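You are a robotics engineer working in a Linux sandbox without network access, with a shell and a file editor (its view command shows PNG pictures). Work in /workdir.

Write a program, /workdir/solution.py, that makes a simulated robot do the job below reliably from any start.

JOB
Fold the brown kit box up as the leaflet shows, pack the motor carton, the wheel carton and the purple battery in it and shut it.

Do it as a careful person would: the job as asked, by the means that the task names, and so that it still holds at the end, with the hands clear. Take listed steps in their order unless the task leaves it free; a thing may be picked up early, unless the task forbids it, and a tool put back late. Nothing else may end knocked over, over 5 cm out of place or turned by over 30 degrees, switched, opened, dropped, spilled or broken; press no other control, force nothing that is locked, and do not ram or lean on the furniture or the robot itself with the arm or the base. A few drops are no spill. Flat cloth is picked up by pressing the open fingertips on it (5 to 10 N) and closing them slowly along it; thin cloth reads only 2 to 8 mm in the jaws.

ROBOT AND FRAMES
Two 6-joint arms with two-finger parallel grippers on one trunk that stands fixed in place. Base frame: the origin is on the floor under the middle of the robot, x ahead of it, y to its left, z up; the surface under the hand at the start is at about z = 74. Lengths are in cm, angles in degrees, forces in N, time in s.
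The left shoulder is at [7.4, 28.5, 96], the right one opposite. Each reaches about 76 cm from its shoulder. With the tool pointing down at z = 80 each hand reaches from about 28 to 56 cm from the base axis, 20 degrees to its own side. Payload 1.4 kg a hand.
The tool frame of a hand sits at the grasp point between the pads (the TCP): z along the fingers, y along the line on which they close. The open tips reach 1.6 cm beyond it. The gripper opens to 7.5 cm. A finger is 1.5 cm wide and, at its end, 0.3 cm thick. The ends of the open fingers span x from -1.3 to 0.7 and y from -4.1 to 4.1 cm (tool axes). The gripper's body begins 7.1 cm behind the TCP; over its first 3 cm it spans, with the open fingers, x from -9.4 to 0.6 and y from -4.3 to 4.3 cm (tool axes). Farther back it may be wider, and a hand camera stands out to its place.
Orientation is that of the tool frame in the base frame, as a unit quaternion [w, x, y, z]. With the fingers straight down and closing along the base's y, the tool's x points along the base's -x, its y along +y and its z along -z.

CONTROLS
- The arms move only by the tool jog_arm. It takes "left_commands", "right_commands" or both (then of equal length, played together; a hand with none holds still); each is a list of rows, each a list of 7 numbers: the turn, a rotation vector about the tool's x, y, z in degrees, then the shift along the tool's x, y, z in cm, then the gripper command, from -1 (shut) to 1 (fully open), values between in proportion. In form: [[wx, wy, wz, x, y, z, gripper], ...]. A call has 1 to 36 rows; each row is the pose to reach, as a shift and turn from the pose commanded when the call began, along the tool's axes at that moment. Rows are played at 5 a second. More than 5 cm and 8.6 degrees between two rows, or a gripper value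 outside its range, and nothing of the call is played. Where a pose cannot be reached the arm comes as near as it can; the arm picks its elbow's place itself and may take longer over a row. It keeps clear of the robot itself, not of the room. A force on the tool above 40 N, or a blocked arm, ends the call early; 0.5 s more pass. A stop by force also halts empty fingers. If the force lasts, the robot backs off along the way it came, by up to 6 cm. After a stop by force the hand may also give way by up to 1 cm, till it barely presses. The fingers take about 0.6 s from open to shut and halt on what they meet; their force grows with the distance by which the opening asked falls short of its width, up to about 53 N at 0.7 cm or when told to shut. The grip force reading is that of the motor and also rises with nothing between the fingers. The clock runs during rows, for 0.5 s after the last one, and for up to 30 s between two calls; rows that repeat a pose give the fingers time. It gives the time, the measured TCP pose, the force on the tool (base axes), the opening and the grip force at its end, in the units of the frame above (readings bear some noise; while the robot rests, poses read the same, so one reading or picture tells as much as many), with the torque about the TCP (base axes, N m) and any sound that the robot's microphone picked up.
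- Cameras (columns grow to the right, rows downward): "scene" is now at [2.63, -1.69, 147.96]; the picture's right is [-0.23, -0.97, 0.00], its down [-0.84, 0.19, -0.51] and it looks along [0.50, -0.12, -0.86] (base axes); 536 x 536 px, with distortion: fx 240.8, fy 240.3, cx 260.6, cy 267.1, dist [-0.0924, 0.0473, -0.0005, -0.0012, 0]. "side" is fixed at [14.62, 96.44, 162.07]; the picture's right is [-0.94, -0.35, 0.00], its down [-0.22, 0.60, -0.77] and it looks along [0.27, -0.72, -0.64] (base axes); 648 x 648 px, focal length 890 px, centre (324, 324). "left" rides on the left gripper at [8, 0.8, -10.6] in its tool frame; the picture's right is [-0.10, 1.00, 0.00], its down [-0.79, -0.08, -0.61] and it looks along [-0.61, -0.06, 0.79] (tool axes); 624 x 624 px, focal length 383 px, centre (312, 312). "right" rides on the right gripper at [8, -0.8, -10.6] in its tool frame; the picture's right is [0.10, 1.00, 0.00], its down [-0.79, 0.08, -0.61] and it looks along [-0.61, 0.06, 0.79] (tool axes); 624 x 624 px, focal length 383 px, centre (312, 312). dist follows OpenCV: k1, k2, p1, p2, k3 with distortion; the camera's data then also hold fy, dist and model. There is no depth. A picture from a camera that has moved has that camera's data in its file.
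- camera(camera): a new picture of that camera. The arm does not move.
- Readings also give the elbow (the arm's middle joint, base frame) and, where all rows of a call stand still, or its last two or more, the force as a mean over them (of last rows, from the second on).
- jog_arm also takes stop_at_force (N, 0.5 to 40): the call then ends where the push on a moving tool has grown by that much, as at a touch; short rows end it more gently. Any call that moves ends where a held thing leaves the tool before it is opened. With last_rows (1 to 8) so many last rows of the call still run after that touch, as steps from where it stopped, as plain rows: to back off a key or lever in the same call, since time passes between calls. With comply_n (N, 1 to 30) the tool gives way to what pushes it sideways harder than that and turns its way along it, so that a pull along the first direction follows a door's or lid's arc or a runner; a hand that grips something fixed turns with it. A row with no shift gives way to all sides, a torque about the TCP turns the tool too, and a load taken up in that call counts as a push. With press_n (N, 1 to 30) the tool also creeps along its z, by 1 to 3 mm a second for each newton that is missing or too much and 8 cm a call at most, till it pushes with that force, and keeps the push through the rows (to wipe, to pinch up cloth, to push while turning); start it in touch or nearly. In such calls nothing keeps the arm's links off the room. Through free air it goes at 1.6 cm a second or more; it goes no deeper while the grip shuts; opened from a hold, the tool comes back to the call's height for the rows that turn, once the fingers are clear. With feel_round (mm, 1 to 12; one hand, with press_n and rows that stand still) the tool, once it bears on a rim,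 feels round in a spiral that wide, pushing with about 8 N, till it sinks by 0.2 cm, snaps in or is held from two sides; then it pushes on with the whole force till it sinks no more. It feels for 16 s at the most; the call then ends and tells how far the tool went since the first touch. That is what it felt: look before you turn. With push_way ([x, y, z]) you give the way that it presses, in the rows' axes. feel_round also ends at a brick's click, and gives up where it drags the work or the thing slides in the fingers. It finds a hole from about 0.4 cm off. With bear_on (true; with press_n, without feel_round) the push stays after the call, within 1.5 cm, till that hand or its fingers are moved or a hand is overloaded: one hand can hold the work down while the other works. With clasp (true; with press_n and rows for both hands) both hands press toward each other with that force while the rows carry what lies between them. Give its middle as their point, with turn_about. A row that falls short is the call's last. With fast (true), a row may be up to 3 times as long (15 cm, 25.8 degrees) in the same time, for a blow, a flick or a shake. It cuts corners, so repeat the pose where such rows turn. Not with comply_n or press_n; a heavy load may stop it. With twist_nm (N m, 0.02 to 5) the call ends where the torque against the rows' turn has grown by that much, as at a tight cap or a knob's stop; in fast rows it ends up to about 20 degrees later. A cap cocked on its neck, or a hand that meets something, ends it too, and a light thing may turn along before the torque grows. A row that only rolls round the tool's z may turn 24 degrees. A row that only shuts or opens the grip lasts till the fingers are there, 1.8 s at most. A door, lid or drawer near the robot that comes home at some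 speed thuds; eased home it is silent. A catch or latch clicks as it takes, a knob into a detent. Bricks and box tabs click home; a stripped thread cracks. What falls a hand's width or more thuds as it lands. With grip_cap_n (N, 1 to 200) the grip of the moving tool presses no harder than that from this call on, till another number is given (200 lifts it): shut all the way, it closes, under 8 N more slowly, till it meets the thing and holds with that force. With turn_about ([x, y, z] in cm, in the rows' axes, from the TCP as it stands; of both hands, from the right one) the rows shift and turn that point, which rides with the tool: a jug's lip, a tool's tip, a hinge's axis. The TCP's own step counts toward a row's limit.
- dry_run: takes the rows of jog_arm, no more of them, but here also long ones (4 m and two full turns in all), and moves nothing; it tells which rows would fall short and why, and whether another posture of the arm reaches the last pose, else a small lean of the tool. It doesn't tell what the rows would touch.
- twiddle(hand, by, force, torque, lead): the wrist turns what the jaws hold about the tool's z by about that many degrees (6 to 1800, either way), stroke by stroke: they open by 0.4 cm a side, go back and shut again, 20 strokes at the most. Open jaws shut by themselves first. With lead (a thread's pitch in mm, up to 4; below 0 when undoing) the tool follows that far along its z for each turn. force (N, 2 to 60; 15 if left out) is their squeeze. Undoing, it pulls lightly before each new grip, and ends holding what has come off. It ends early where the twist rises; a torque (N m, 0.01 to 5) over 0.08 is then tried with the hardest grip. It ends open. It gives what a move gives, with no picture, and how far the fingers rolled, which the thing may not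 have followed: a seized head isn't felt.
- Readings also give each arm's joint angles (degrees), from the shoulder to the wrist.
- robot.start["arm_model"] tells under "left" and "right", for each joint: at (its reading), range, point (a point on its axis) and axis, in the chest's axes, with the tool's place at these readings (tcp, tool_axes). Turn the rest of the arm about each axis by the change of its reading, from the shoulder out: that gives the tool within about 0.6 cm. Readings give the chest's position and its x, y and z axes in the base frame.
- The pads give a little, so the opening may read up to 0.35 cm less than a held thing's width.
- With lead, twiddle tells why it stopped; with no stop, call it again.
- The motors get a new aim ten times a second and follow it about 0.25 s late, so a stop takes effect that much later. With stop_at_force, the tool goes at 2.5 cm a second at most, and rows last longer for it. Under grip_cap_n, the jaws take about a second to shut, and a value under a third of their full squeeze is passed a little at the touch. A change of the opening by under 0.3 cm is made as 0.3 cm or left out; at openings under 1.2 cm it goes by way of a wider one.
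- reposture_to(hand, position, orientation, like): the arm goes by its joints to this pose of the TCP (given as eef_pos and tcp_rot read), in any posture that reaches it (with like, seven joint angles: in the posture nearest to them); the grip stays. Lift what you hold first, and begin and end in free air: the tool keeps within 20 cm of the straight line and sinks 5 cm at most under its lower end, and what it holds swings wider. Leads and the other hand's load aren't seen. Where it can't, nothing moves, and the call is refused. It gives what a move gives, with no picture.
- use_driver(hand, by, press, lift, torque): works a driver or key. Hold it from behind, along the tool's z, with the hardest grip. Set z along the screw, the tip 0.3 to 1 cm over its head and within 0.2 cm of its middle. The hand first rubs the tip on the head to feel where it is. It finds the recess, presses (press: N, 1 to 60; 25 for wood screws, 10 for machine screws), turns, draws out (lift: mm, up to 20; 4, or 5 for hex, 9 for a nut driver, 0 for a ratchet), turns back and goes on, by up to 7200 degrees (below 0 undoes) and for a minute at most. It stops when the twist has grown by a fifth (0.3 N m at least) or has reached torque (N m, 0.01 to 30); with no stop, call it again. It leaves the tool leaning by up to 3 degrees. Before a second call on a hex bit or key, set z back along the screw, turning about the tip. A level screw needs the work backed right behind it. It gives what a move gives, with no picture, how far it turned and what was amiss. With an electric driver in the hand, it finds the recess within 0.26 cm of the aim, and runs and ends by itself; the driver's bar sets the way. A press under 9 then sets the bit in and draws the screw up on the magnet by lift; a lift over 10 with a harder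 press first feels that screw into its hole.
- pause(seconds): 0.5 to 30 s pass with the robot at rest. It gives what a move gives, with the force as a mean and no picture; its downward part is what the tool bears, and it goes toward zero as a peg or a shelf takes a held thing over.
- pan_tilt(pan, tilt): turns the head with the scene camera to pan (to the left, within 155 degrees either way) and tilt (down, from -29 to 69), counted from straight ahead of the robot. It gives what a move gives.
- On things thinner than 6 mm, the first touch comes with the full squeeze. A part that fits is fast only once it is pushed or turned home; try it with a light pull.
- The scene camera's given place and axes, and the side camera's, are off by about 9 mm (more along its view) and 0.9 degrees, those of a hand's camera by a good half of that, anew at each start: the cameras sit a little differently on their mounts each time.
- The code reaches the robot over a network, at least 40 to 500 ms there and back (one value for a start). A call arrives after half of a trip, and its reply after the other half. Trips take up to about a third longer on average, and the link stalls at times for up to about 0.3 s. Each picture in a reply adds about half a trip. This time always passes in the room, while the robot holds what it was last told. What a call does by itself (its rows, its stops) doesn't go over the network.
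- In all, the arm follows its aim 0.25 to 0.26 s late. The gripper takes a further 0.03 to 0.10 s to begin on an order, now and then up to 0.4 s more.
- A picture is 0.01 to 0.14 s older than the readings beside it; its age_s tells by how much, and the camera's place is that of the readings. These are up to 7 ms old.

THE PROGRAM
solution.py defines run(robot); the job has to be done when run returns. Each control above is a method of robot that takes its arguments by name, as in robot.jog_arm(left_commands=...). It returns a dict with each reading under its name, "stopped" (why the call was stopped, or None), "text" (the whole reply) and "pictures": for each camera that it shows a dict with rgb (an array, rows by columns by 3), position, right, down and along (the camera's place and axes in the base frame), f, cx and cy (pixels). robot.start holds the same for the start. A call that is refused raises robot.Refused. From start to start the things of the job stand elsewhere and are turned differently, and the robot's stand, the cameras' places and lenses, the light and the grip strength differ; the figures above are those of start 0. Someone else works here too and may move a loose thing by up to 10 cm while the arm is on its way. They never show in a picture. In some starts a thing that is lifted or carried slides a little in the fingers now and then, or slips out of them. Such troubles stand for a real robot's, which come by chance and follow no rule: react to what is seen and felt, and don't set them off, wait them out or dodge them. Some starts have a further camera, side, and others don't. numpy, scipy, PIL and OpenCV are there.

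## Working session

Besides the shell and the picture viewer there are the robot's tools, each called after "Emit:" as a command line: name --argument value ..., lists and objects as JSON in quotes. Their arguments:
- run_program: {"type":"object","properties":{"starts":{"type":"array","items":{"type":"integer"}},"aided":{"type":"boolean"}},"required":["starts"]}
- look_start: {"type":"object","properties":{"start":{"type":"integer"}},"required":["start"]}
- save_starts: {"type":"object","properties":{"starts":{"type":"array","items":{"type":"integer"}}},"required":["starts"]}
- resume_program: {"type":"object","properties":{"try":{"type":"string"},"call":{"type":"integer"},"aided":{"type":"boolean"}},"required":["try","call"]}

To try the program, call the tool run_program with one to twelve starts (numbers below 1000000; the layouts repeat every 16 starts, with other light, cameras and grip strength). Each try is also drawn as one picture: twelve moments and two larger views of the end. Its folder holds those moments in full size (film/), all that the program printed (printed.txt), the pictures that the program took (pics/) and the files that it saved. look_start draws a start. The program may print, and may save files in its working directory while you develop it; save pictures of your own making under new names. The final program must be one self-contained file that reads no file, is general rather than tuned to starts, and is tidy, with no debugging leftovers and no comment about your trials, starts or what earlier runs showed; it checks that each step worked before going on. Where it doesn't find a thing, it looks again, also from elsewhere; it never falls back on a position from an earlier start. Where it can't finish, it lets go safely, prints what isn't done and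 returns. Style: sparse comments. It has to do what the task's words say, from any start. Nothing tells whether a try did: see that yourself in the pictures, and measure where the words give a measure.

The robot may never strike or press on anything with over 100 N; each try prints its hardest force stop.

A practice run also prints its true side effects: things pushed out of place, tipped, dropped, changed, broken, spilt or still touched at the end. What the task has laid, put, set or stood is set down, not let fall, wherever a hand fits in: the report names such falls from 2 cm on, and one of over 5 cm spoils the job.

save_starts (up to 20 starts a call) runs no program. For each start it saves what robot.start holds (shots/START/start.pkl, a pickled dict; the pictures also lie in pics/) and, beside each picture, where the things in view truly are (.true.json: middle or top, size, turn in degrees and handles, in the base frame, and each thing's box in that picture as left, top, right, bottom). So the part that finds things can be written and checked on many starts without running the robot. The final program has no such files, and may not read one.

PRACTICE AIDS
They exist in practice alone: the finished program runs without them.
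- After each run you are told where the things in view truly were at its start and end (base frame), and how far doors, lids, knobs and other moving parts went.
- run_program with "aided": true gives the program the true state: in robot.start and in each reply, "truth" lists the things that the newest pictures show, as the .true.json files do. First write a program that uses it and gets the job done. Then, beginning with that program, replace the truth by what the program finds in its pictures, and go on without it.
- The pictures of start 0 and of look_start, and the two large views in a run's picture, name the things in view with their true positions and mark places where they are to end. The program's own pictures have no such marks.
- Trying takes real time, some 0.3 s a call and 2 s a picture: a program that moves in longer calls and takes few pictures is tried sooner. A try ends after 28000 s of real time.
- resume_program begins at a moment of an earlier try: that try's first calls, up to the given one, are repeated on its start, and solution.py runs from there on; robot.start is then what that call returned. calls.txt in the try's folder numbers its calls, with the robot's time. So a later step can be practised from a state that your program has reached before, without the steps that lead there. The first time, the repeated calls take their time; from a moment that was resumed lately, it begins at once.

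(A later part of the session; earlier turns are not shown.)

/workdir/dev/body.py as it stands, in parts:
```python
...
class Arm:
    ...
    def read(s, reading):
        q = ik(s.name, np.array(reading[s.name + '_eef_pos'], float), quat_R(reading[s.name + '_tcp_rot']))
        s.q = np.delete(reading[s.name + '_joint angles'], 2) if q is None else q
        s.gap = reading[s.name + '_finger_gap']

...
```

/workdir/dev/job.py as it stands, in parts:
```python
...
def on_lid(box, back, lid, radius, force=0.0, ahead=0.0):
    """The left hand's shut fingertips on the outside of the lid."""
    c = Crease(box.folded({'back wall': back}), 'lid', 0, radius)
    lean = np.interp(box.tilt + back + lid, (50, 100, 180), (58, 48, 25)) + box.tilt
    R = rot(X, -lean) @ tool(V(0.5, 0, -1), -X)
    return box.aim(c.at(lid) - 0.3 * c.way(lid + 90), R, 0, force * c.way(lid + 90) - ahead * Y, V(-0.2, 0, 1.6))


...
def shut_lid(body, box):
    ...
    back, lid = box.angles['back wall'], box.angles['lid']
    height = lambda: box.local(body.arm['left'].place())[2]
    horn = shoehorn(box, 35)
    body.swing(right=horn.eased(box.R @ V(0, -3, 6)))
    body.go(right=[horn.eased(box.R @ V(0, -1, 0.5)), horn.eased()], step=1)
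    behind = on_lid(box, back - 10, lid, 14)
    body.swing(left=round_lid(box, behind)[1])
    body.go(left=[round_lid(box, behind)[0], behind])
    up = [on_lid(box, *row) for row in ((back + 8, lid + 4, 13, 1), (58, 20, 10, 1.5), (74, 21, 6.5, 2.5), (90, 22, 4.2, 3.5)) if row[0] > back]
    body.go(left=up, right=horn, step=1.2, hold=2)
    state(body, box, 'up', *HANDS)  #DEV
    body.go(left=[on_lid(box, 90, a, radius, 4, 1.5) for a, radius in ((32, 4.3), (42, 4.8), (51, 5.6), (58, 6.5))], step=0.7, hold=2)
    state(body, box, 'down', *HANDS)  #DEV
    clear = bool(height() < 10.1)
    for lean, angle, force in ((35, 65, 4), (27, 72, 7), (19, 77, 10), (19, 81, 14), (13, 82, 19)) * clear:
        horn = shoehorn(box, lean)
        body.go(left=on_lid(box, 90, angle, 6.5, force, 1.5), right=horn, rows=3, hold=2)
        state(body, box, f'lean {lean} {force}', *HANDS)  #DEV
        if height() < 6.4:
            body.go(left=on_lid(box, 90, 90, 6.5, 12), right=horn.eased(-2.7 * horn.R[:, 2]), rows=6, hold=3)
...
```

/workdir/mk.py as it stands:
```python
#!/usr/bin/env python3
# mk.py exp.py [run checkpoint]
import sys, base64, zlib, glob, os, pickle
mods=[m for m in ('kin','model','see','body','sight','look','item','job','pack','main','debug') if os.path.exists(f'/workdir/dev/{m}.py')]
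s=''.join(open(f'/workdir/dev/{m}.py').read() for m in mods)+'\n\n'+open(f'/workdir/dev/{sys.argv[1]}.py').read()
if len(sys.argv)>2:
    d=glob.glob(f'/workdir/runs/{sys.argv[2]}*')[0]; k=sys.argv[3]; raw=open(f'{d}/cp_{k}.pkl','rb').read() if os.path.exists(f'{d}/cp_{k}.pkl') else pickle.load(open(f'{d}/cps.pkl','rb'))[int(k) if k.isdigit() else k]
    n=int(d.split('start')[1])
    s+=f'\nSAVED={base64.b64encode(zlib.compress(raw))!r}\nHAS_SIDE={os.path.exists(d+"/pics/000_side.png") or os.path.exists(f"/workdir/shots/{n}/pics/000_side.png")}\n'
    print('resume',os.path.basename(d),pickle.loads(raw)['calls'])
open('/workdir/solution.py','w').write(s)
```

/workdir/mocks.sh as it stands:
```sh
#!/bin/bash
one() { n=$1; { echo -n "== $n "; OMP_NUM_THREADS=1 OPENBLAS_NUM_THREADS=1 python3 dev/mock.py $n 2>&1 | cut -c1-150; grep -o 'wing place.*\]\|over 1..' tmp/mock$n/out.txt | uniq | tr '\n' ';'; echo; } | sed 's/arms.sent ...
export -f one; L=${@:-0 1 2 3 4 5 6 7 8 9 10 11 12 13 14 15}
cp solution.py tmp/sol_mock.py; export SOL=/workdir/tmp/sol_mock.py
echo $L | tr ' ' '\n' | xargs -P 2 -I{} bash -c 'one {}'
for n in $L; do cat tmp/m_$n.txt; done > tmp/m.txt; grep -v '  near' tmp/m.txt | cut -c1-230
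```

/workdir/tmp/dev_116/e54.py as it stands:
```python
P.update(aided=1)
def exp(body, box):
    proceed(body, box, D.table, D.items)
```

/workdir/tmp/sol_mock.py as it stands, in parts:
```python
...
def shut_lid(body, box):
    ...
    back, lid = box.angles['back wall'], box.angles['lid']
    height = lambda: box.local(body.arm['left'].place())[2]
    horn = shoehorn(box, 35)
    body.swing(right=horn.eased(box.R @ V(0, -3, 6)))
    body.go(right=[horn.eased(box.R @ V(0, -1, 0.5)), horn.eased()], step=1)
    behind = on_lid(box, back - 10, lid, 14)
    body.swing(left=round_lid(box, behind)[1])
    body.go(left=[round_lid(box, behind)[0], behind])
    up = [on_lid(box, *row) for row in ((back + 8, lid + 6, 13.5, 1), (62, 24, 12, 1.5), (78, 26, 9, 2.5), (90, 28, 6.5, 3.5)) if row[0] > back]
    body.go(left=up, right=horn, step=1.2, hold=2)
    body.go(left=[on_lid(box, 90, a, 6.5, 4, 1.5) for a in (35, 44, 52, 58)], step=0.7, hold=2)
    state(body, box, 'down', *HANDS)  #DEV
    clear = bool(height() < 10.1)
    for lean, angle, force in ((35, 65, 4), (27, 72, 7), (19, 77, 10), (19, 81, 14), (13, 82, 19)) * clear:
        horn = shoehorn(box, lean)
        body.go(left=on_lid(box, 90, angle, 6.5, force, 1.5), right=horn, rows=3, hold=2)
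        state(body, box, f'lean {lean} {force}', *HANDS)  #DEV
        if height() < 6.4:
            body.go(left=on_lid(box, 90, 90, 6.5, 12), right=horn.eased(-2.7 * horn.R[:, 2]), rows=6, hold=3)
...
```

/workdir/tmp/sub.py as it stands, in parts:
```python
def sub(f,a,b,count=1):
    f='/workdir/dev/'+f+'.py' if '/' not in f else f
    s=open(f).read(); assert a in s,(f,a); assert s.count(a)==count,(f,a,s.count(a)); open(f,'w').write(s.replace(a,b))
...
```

```bash
cd /workdir && cat dev/item.py dev/see.py dev/lib.py tmp/sub.py; cat dev/e54.py; ls runs | tail -20; df -h /workdir | tail -1
```

```text
ITEMS = {'motor carton': (6.2, 3.2, 3.0), 'wheel carton': (4.4, 4.4, 2.4), 'purple battery': (4.8, 2.6, 1.7)}
CUBE = np.array(list(itertools.product((-0.5, 0.5), (-0.5, 0.5), (0, 1))))


def hues(view):
    """How much redder and bluer than the wood each pixel is, and where the colour of each thing shows."""
    c = np.log(cv2.GaussianBlur(view.rgb.astype(np.float32), (0, 0), 1.1 if view.arm else 0.7) + 8)
    hue = c[..., ::2] - c[..., 1:2]
    red, blue = np.moveaxis(hue - np.median(hue[view.free > 0], 0), 2, 0)
    masks = (red > 0.33) & (blue < 0.45), (blue < -0.4) & (abs(red) < 0.17), (blue > 0.48) & (red > -0.15)
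    return red, blue, {name: mask & ~view.blind for name, mask in zip(ITEMS, masks)}


def hull(shape, points):
    return cv2.fillConvexPoly(np.zeros(shape, np.uint8), cv2.convexHull(np.round(points * 8).astype(np.int32)), 1, shift=3)


class Item:
    """A thing to pack: its length, width and height as it lies, the middle of its underside, and its turn."""
    def __init__(s, name):
        s.name, s.size, s.foot, s.yaw, s.laid = name, V(*ITEMS[name]), None, 0.0, False

    def __str__(s):
        return s.name

    def corners(s):
        return s.foot + CUBE * s.size @ rot(Z, s.yaw).T

    def top(s):
        return s.foot + np.array(list(itertools.product(*[np.linspace(-0.5, 0.5, 6)] * 2, [1]))) * s.size @ rot(Z, s.yaw).T

    def packed(s, box):
        """Whether it was set down in the box, clear of where wings and flap go; after some tries it is enough that it lies inside."""
        lenient = box.tries['pack ' + s.name] > 3
        return s.foot is not None and (s.laid or lenient) and (abs(box.local(s.corners())[:, :2] - (0, 0.4)) < V(7.9, 7) + lenient).all()

    def patch(s, view, mask, table):
        """The middle of the largest patch of its colour on the table, if there is one."""
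        P = np.stack(np.broadcast_arrays(*np.meshgrid(np.arange(table.edge - 2, 76, 0.25), np.arange(table.end - 3, 48, 0.25)), TABLE + 2), -1)
        shown = view.sample(mask.astype(np.float32), view.project(P)) * ((P - view.p) @ view.R[:, 2] > 5)
        dense = cv2.GaussianBlur(shown, (0, 0), 7)
        if dense.max() > 0.05:
            near = P[(shown > 0.3) & (np.linalg.norm(P - P.reshape(-1, 3)[dense.argmax()], axis=2) < 7)]
            return np.percentile(near, (3, 97), axis=0).mean(0) if len(near) else None

    def fit(s, view, table):
        """Fits its outline to what differs from the surroundings in a view: how fully that fills it, its place and its size."""
        red, blue, masks = hues(view)
        point = s.patch(view, masks[s.name], table)
        coloured = point is not None
        if not coloured:
            point = s.foot
        if point is None or (point - view.p) @ view.R[:, 2] < 12:
            return 0, None, None
        around = lambda r: view.project(V(*point[:2], TABLE) + CUBE * (2 * r, 2 * r, 3))
        low, high = around(6).min(0).astype(int), around(6).max(0).astype(int)
        pixels = np.stack(np.meshgrid(*map(np.arange, low, high)), -1)
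        crop = lambda image: view.sample(image.astype(np.float32), pixels)
        bins = tuple(np.clip((crop(c) + 1.6) * 25, 0, 79).astype(int) for c in (red, blue))
        shown = crop(np.ones_like(red) * ~view.blind)
        ring = shown * (hull(shown.shape, around(3.8) - low) == 0)
        usual = np.zeros((80, 80))
        np.add.at(usual, bins, ring / max(ring.sum(), 1))
        odds = np.clip(np.log(0.004 / (cv2.GaussianBlur(usual, (0, 0), 0.8)[bins] + 1e-9)), -0.8, 0.8) * shown
        odds[crop(sum(masks.values())) > 0] = -1
        own = np.argwhere((cv2.morphologyEx(crop(masks[s.name]), cv2.MORPH_OPEN, np.ones((2, 2))) > 0) & (hull(shown.shape, around(5) - low) > 0))
        if len(own):
            odds[hull(odds.shape, own[:, ::-1]) > 0] = 1

        def cover(x, size):
            corners = view.project(V(*x[:2], TABLE + CARD) + CUBE * size @ rot(Z, 20 * x[2]).T) - low
            return hull(odds.shape, corners) + 2 * hull(odds.shape, corners[1::2])
        cost = lambda x, size: -(odds * cover(x, size)).sum()
        a, b, c = ITEMS[s.name]
        fits = []
        for size, share in (V(a, b, c), 1), (V(a, c, b), 0.9), (V(b, c, a), 0.85):
            for x in sorted((V(*point[:2], turn) for turn in np.arange(0, 9, 0.75)), key=lambda x: cost(x, size))[:3]:
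                fit = minimize(cost, x, (size,), 'Nelder-Mead', options=dict(initial_simplex=x + 0.8 * np.eye(4, 3), xatol=0.04, fatol=np.inf))
                fits.append((fit.fun * share, len(fits), fit.x, size))
        _, _, x, size = min(fits)
        fill = -cost(x, size) / max(cover(x, size).sum(), 1)
        return (max(fill, 0.05) if coloured else fill * (fill > 0.5)) * (1 if view.arm else 0.6), x, size

    def sight(s, views, table):
        """Takes its place from the view that shows it best, and tells how well that is. A poor view only counts if it has moved."""
        fill, x, size = max((s.fit(view, table) for view in views), key=lambda found: found[0])
        note_item(s, fill, x, size, views)  #DEV
        if fill > 0.4 or fill and (s.foot is None or np.linalg.norm(x[:2] - s.foot[:2]) > 3.5):
            s.foot, s.yaw, s.size = V(*x[:2], TABLE + CARD), 20 * x[2], size
        return fill

class View:
    """A picture with its camera; R holds the camera's right, down and along as columns."""
    def __init__(s, pic):
        s.rgb = pic['rgb']
        s.p, s.R = np.array(pic['position'], float), np.array([pic['right'], pic['down'], pic['along']], float).T
        s.K = np.array([[pic['f'], 0, pic['cx']], [0, pic.get('fy', pic['f']), pic['cy']], [0, 0, 1]], float)
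        if 'dist' in pic:
            s.rgb = cv2.undistort(s.rgb, s.K, np.array(pic['dist'], float))
        c = cv2.GaussianBlur(s.rgb.astype(np.float32), (0, 0), 0.6)
        s.grey = np.log(c[..., :2].mean(2) + 10)
        s.free = np.ones(s.grey.shape, np.uint8)

    def project(s, P, pose=None):
        p, R = pose or (s.p, s.R)
        q = (P - p) @ R
        return q[..., :2] / np.maximum(q[..., 2:], 1e-3) * s.K.diagonal()[:2] + s.K[:2, 2]

    def ground(s, uv, z):
        d = np.concatenate([(uv - s.K[:2, 2]) / s.K.diagonal()[:2], np.ones_like(uv[..., :1])], -1) @ s.R.T
        return s.p + d * (z - s.p[2]) / d[..., 2:]

    def sample(s, image, uv):
        flat = uv.reshape(len(uv), -1, 2).astype(np.float32)
        return cv2.remap(image, flat, None, cv2.INTER_LINEAR, borderMode=cv2.BORDER_CONSTANT).reshape(uv.shape[:-1])


def placed(angles):
    F = frames(angles)
    R = np.array([F[n][0] for n in NAMES])[SITE_PANEL]
    t = np.array([F[n][1] for n in NAMES])[SITE_PANEL]
    return F, R, np.einsum('nij,nj->ni', R, SITE_AT) + t


class Edges:
    """How well the picture shows each piece of edge, at offsets across its expected place."""
    def __init__(s, view, pose, angles, reach, which=None):
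        eye = pose[0]
        F, R, P = placed(angles)
        half, up = np.einsum('nij,nj->ni', R, SITE_HALF), R[:, :, 2]
        out = np.cross(half, up)
        out /= np.linalg.norm(out, axis=1, keepdims=True)
        look = eye - P
        face = np.sign((look * up).sum(1))
        crease = SITE_CHILD >= 0
        bend = np.array([angles.get(n, 0.0) for n in NAMES])[SITE_CHILD] * crease
        shows = ~crease & ((look * out).sum(1) > 0)
        s.lift = np.where(shows, 0, face * CARD / 2)[:, None] * up
        s.lift -= (crease * face * CARD / 2 * np.tan(np.radians(np.clip(bend, 0, 100)) / 2))[:, None] * out
        P = P + s.lift
        uv = view.project(P, pose)
        along = (view.project(P + half, pose) - view.project(P - half, pose)) / 2
        length = np.linalg.norm(along, axis=1)
        normal = along[:, ::-1] * [-1, 1] / (length[:, None] + 1e-6)
        across = lambda d: abs(((view.project(P + d, pose) - uv) * normal).sum(1))
        width = np.where(crease, across(0.3 * out), shows * across(CARD / 2 * up))
        ok = (((P - eye) @ pose[1][:, 2]) > 4) & (length > 1.5) & (view.sample(view.free, uv) > 0)
        ok &= ~crease | (abs((look * up).sum(1)) > 0.15 * np.linalg.norm(look, axis=1))
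        if which is not None:
            ok &= which
        ok[ok] = ~hidden(F, eye, P[ok])
        s.view, s.ids = view, np.flatnonzero(ok)
        s.uv, s.normal, s.lift = uv[ok], normal[ok], s.lift[ok]
        s.offsets = np.arange(-reach, reach + 0.1, 0.5)
        if not ok.any():
            s.odds = np.zeros((0, len(s.offsets)))
            return
        pad = 16
        steps = np.arange(-reach - pad / 2, reach + pad / 2 + 0.1, 0.5)
        grid = (s.uv[:, None, None] + steps[:, None, None] * s.normal[:, None, None]
                + np.linspace(-0.85, 0.85, 9)[:, None] * along[ok][:, None, None])
        strips, seen = view.sample(view.grey, grid), view.sample(view.free, grid).min(2) > 0
        grey, rough = strips.mean(2), strips.std(2)
        rows, mid = np.arange(len(grey))[:, None], np.arange(len(s.offsets)) + pad
        at = lambda k, of=grey: of[rows, mid + k]
        flank = np.clip(np.round(2 * width[ok] + 3), 4, pad).astype(int)[:, None]
        core = np.clip(np.round(width[ok]), 1, 4).astype(int)[:, None]
        line = np.minimum(at(flank), at(-flank)) - (at(core) + at(0) + at(-core)) / 3
        step = abs(at(2) + at(3) - at(-2) - at(-3) - 0.3 * (at(8) - at(-8))) / 2
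        flat = (crease & (bend < 20))[ok, None]
        sure = (shows & (width > 0.6))[ok, None]
        strength = np.where(flat, line / 0.018, np.where(sure, np.maximum(line / 0.05, np.minimum(step / 0.04, 0.8)),
                                                         np.maximum(line / 0.05, step / 0.025)))
        strength = np.maximum(strength, 0)
        odds = 0.05 + strength ** 2 / (1 + strength ** 2) * (1 + 0.15 * np.minimum(strength, 6))
        flutes = at(0, rough) - np.maximum(at(flank, rough), at(-flank, rough))
        odds += sure * np.clip(flutes / 0.05 - 0.4, 0, 3)
        s.odds = np.where(at(0, seen) & at(flank, seen) & at(-flank, seen), odds, 0.2)

    def shift(s, pose, P):
        return ((s.view.project(P[s.ids] + s.lift, pose) - s.uv) * s.normal).sum(1)

    def match(s, shift, sigma):
        """The likely offset of each piece near the given one, and its weight."""
        near = np.exp(-0.5 * ((s.offsets - shift[:, None]) / sigma) ** 2)
        w = near * s.odds ** 2
        total = w.sum(1) + 1e-9
        level = total / (near.sum(1) + 1e-9)
        return (w * s.offsets).sum(1) / total, level / (level + 0.1)

    def score(s, shift):
        k = np.clip(np.round((shift - s.offsets[0]) * 2), 0, len(s.offsets) - 1).astype(int)
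        return np.log(s.odds[np.arange(len(k)), k] / 0.2)


def refine(views, state, x0, spread, sigmas=(6, 4, 3, 2, 1.5, 1), which=None):
    """Fits x to the edges in the views; state(x) gives each camera's pose in the box's frame, and the angles."""
    x = np.array(x0, float)
    for sigma in sigmas:
        poses, angles = state(x)
        edges = [Edges(v, p, angles, np.ceil(3 * sigma + 2), which) for v, p in zip(views, poses)]

        def shifts(x):
            poses, angles = state(x)
            P = placed(angles)[2]
            return [e.shift(p, P) for e, p in zip(edges, poses)]
        zero = np.concatenate(shifts(x))
        J = np.array([np.concatenate(shifts(x + 0.01 * d)) - zero for d in np.eye(len(x))]).T / 0.01
        cuts, dx = np.cumsum([len(e.ids) for e in edges])[:-1], np.zeros(len(x))
        for _ in range(8):
            now = np.split(J @ dx, cuts)
            aim, w = map(np.concatenate, zip(*[e.match(d, sigma) for e, d in zip(edges, now)]))
            w = w / (1.0 + 0.3 * sigma ** 2)
            info = J.T @ (J * w[:, None])
            new = np.linalg.solve(info + np.diag(spread ** -2.0), J.T @ (w * aim) + (x0 - x) / spread ** 2)
            dx += 1.5 * (new - dx)
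        x += dx
    scores = [e.score(d) for e, d in zip(edges, np.split(J @ dx, cuts))]
    return x, info, edges, scores


def cardish(view):
    """Leaves out of the view what is not coloured like card or wood."""
    c = cv2.GaussianBlur(view.rgb.astype(np.float32), (0, 0), 1.5)
    warm = (c[..., 0] - c[..., 2]) / (c[..., 0] + 8)
    other = cv2.morphologyEx((warm < 0.3).astype(np.uint8), cv2.MORPH_OPEN, np.ones((7, 7)))
    view.free = 1 - cv2.dilate(other, np.ones((7, 7)))
    return view


def search(view, middle, reach, yaws, scale, count=4):
    """The likeliest places (x, y, yaw) of the flat blank within reach of middle."""
    n = cv2.getOptimalDFTSize(int(2 * (reach + 36) * scale))
    axis = (np.arange(n) - n // 2) / scale
    P = np.stack([*np.meshgrid(middle[0] + axis, middle[1] + axis), np.full((n, n), middle[2] + CARD)], -1)
    uv = view.project(P)
    seen = cv2.erode(view.sample(view.free, uv) * ((P - view.p) @ view.R[:, 2] > 3), np.ones((5, 5)))
    g = cv2.GaussianBlur(view.sample(cv2.GaussianBlur(view.grey, (0, 0), 0.1 + scale / 4), uv), (0, 0), 0.3 * scale)
    xx, yy, xy = (cv2.Sobel(g, -1, *d, ksize=3) for d in ((2, 0), (0, 2), (1, 1)))
    lines = (xx - yy + 2j * xy) * (xx + yy > 0) * seen
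    lines /= abs(lines) + 4 * np.median(abs(lines[lines != 0])) if lines.any() else 1
    spectrum = fft2(lines.astype(np.complex64))
    at = np.concatenate([SITE_AT + t * SITE_HALF for t in (-0.75, -0.25, 0.25, 0.75)]) @ [1, 1j, 0]
    way = np.tile(SITE_HALF @ [1, 1j, 0], 4)
    near = abs(axis) <= reach
    found = []
    for yaw in yaws:
        turn = np.exp(1j * np.radians(yaw))
        q, pattern = at * turn * scale, np.zeros((n, n), np.complex64)
        np.add.at(pattern, (np.round(q.imag).astype(int), np.round(q.real).astype(int)), -(way * turn) ** 2 / abs(way))
        fit = ifft2(spectrum * fft2(pattern).conj()).real[near][:, near]
        i, j = np.unravel_index(fit.argmax(), fit.shape)
        found.append((fit[i, j], middle[0] + axis[near][j], middle[1] + axis[near][i], yaw))
    best = []
    for _, *x in sorted(found, reverse=True):
        if all((abs(np.subtract(x, b)) > (2, 2, 3)).any() for b in best):
            best.append(np.array(x))
    return best[:count]
import sys; sys.path.insert(0,'/workdir/dev')
import sys,pickle,json,glob,os,time
for _f in ('kin','model','see','body','sight','look','item','job'): exec(open(f'/workdir/dev/{_f}.py').read())
note_item=note_look=lambda *a: None
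np.set_printoptions(suppress=True,linewidth=200,precision=2)
def draw(view,pose,angles,scores=None,edges=None,k=1):
    im=cv2.resize(view.rgb[...,::-1],None,fx=k,fy=k,interpolation=cv2.INTER_CUBIC).copy()
    e=Edges(view,pose,angles,2); sc=e.score(np.zeros(len(e.ids)))
    for p,s in zip(e.uv,sc): cv2.circle(im,(int((p[0]+.5)*k*8-4),int((p[1]+.5)*k*8-4)),10,(0,255,0) if s>0.3 else (0,0,255) if s<-0.3 else (0,255,255),-1,cv2.LINE_AA,3)
    return im
def grid(ims,cols,sz=None,out='/workdir/tmp/a.png'):
    ims=[cv2.resize(i,(sz,sz),interpolation=cv2.INTER_AREA) if sz else i for i in ims]
    while len(ims)%cols: ims.append(ims[0]*0)
    cv2.imwrite(out,np.vstack([np.hstack(ims[i:i+cols]) for i in range(0,len(ims),cols)]))
def start(n): return pickle.load(open(f'/workdir/shots/{n}/start.pkl','rb'))
def truth(n):
    return {t['name'].replace('brown kit box ',''):t for f in glob.glob(f'/workdir/shots/{n}/pics/*.true.json') for t in json.load(open(f))['things']}
def truebox(T): t=T['brown kit box']; return Box(*t['centre'][:2],t['yaw'])
def loadpic(f):
    d=json.load(open(f.replace('.png','.json'))); d['rgb']=cv2.imread(f)[...,::-1].copy(); return d
def fill(T):
    """True angles of all panels, with parents derived from their children."""
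    t=T['brown kit box']; tilt=t['tilt'] if t['tilt']>1.5 else 0
    c,s=math.cos(math.radians(tilt)),math.sin(math.radians(tilt))
    b=Box(*(V(*t['centre'])+rot(Z,t['yaw'])@V(0,8.8*(1-c)+0.15*s,0))[:2],t['yaw'],tilt); A={}
    for n in NAMES[1:]:
        if n in T and 'now' in T[n]: A[n]=T[n]['now']
    for side,sg in (('left',-1),('right',1)):
        for e in (' front ear',' back ear'):
            if side+' side' not in A and side+e in T:
                q=b.local(V(*T[side+e]['pivot'])); a=V(*T[side+e]['axis'])@b.R; a*=np.sign(a[0]*(q[0]-sg*9.15)+a[2]*(q[2]-0.15))
                A[side+' side']=math.degrees(math.atan2(a[2],sg*a[0]))
    return b,A
def looks(run):
    L,P,K=pickle.load(open(glob.glob(f'/workdir/runs/{run}*')[0]+'/log.pkl','rb')); out=[]
    for k in K:
        views=[]
        for i in k['pics']:
            v=View(P[i]['pic']); v.p,v.R=P[i]['pose']; v=cardish(v); v.free*=~np.array(P[i].get('blind',False)); v.cam=P[i]['cam']; views.append(v)
        box=Box(0,0,0); vars(box).update(k['box']); out.append(dict(k,views=views,box=box))
    return out
def case(f):
    k=pickle.load(open(f if '/' in f else glob.glob(f'/workdir/tmp/set/*{f}*')[0],'rb')); views=[]
    for p in k['pics']:
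        v=View(p['pic']); v.p,v.R=p['pose']; v=cardish(v); v.cam=p['cam']; v.arm=None if v.cam=='scene' else v.cam
        v.blind=np.unpackbits(p['blind']).reshape(624,624)>0 if len(p['blind'])>1 else np.zeros(v.free.shape,bool)
        v.free*=~v.blind; views.append(v)
        v.stroke,v.tolerances,v.error=(4,(6,3),(0.15,0.3)) if v.arm else (2.5,(2,1),(0.3,0.3))
    k['views']=views
    for key in ('pred','before'):
        b=Box(0,0,0); vars(b).update(k[key]); k[key]=b
    t=k['true']=k['pred'].moved(*k['place']); t.angles.update(k['angles'])
    return k
SHORT = {n: ''.join(w[0] for w in n.split()).upper() for n in NAMES}; SHORT.update({'lid': 'LID', 'lid flap': 'FLAP'})
def sub(f,a,b,count=1):
    f='/workdir/dev/'+f+'.py' if '/' not in f else f
    s=open(f).read(); assert a in s,(f,a); assert s.count(a)==count,(f,a,s.count(a)); open(f,'w').write(s.replace(a,b))
def cut(f,a,b,new):
    f='/workdir/dev/'+f+'.py' if '/' not in f else f
    s=open(f).read(); i=s.index(a); j=s.index(b,i+1) if b else len(s); open(f,'w').write(s[:i]+new+s[j:])
P.update(aided=1)
def exp(body, box):
    proceed(body, box, D.items)
116_start9
117_start11
118_start11
119_start11
120_start11
121_start11
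122_start11
123_start15
123_start5
123_start8
123_start9
124_start9
125_start9
128_start0
128_start2
128_start5
128_start8
129_start8
130_start8
131_start8
/dev/vda        252G  9.2G   72G  12% /
```

```bash
cd /workdir && python3 - <<'E'
exec(open('tmp/sub.py').read())
sub('job',"((back + 8, lid + 4, 13, 1), (58, 20, 10, 1.5), (74, 21, 6.5, 2.5), (90, 22, 4.2, 3.5))","((back + 8, lid + 6, 13.5, 1), (62, 24, 12, 1.5), (78, 26, 9, 2.5), (90, 28, 6.5, 3.5))")
sub('job',"[on_lid(box, 90, a, radius, 4, 1.5) for a, radius in ((32, 4.3), (42, 4.8), (51, 5.6), (58, 6.5))]","[on_lid(box, 90, a, 6.5, 4, 1.5) for a in (35, 44, 52, 58)]")
E
./mk.py e54 && time ./mocks.sh 0 1 3 4 5 6 7 10 11 12 13 14
```

```text
== 0 mock ok 830
over 150;over 154;wing place left [40.  6.  0. 10. 97.  0.];wing place right [ 40.   6.  18.   0. 108.   0.];
== 1 mock ok 876
over 150;over 154;wing place left [41.  6.  0. 10. 97.  0.];wing place right [ 41.   6.  18.   0. 108.   0.];
== 3 mock ok 783
over 150;over 154;wing place left [38.  6.  0. 10. 96.  0.];wing place right [ 38.   6.  18.   0. 108.   0.];
== 4 mock ok 824
over 150;over 154;wing place left [39.  6.  0. 10. 97.  0.];wing place right [ 39.   6.  18.   0. 108.   0.];
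== 5 mock ok 851
over 150;over 154;wing place left [45.  6.  9. 10. 99.  0.];wing place right [ 45.   6.  18.   0. 110. 100.];
== 6 mock ok 871
over 150;over 154;wing place left [44.  6.  9. 10. 99.  0.];wing place right [ 44.   6.  18.   0. 110. 100.];
== 7 mock ok 809
over 150;over 154;wing place left [39.  6.  0. 10. 97.  0.];wing place right [ 39.   6.  18.   0. 108.   0.];
== 10 mock ok 804
over 150;over 154;wing place left [39.  6.  0. 10. 97.  0.];wing place right [ 39.   6.  18.   0. 108.   0.];
== 11 mock ok 807
over 150;over 154;wing place left [38.  6.  0. 10. 97.  0.];wing place right [ 38.   6.  18.   0. 108.   0.];
== 12 mock ok 805
over 150;over 154;wing place left [38.  6.  0. 10. 97.  0.];wing place right [ 38.   6.  18.   0. 108.   0.];
== 13 mock ok 837
over 150;over 154;wing place left [38.  6.  0. 10. 97.  0.];wing place right [ 38.   6.  18.   0. 108.   0.];
== 14 mock ok 867
over 150;over 154;wing place left [44.  6.  9.  0. 98.  0.];wing place right [ 44.   6.  18.   0. 110. 100.];
real	2m28.542s
user	4m49.479s
sys	0m1.244s
```

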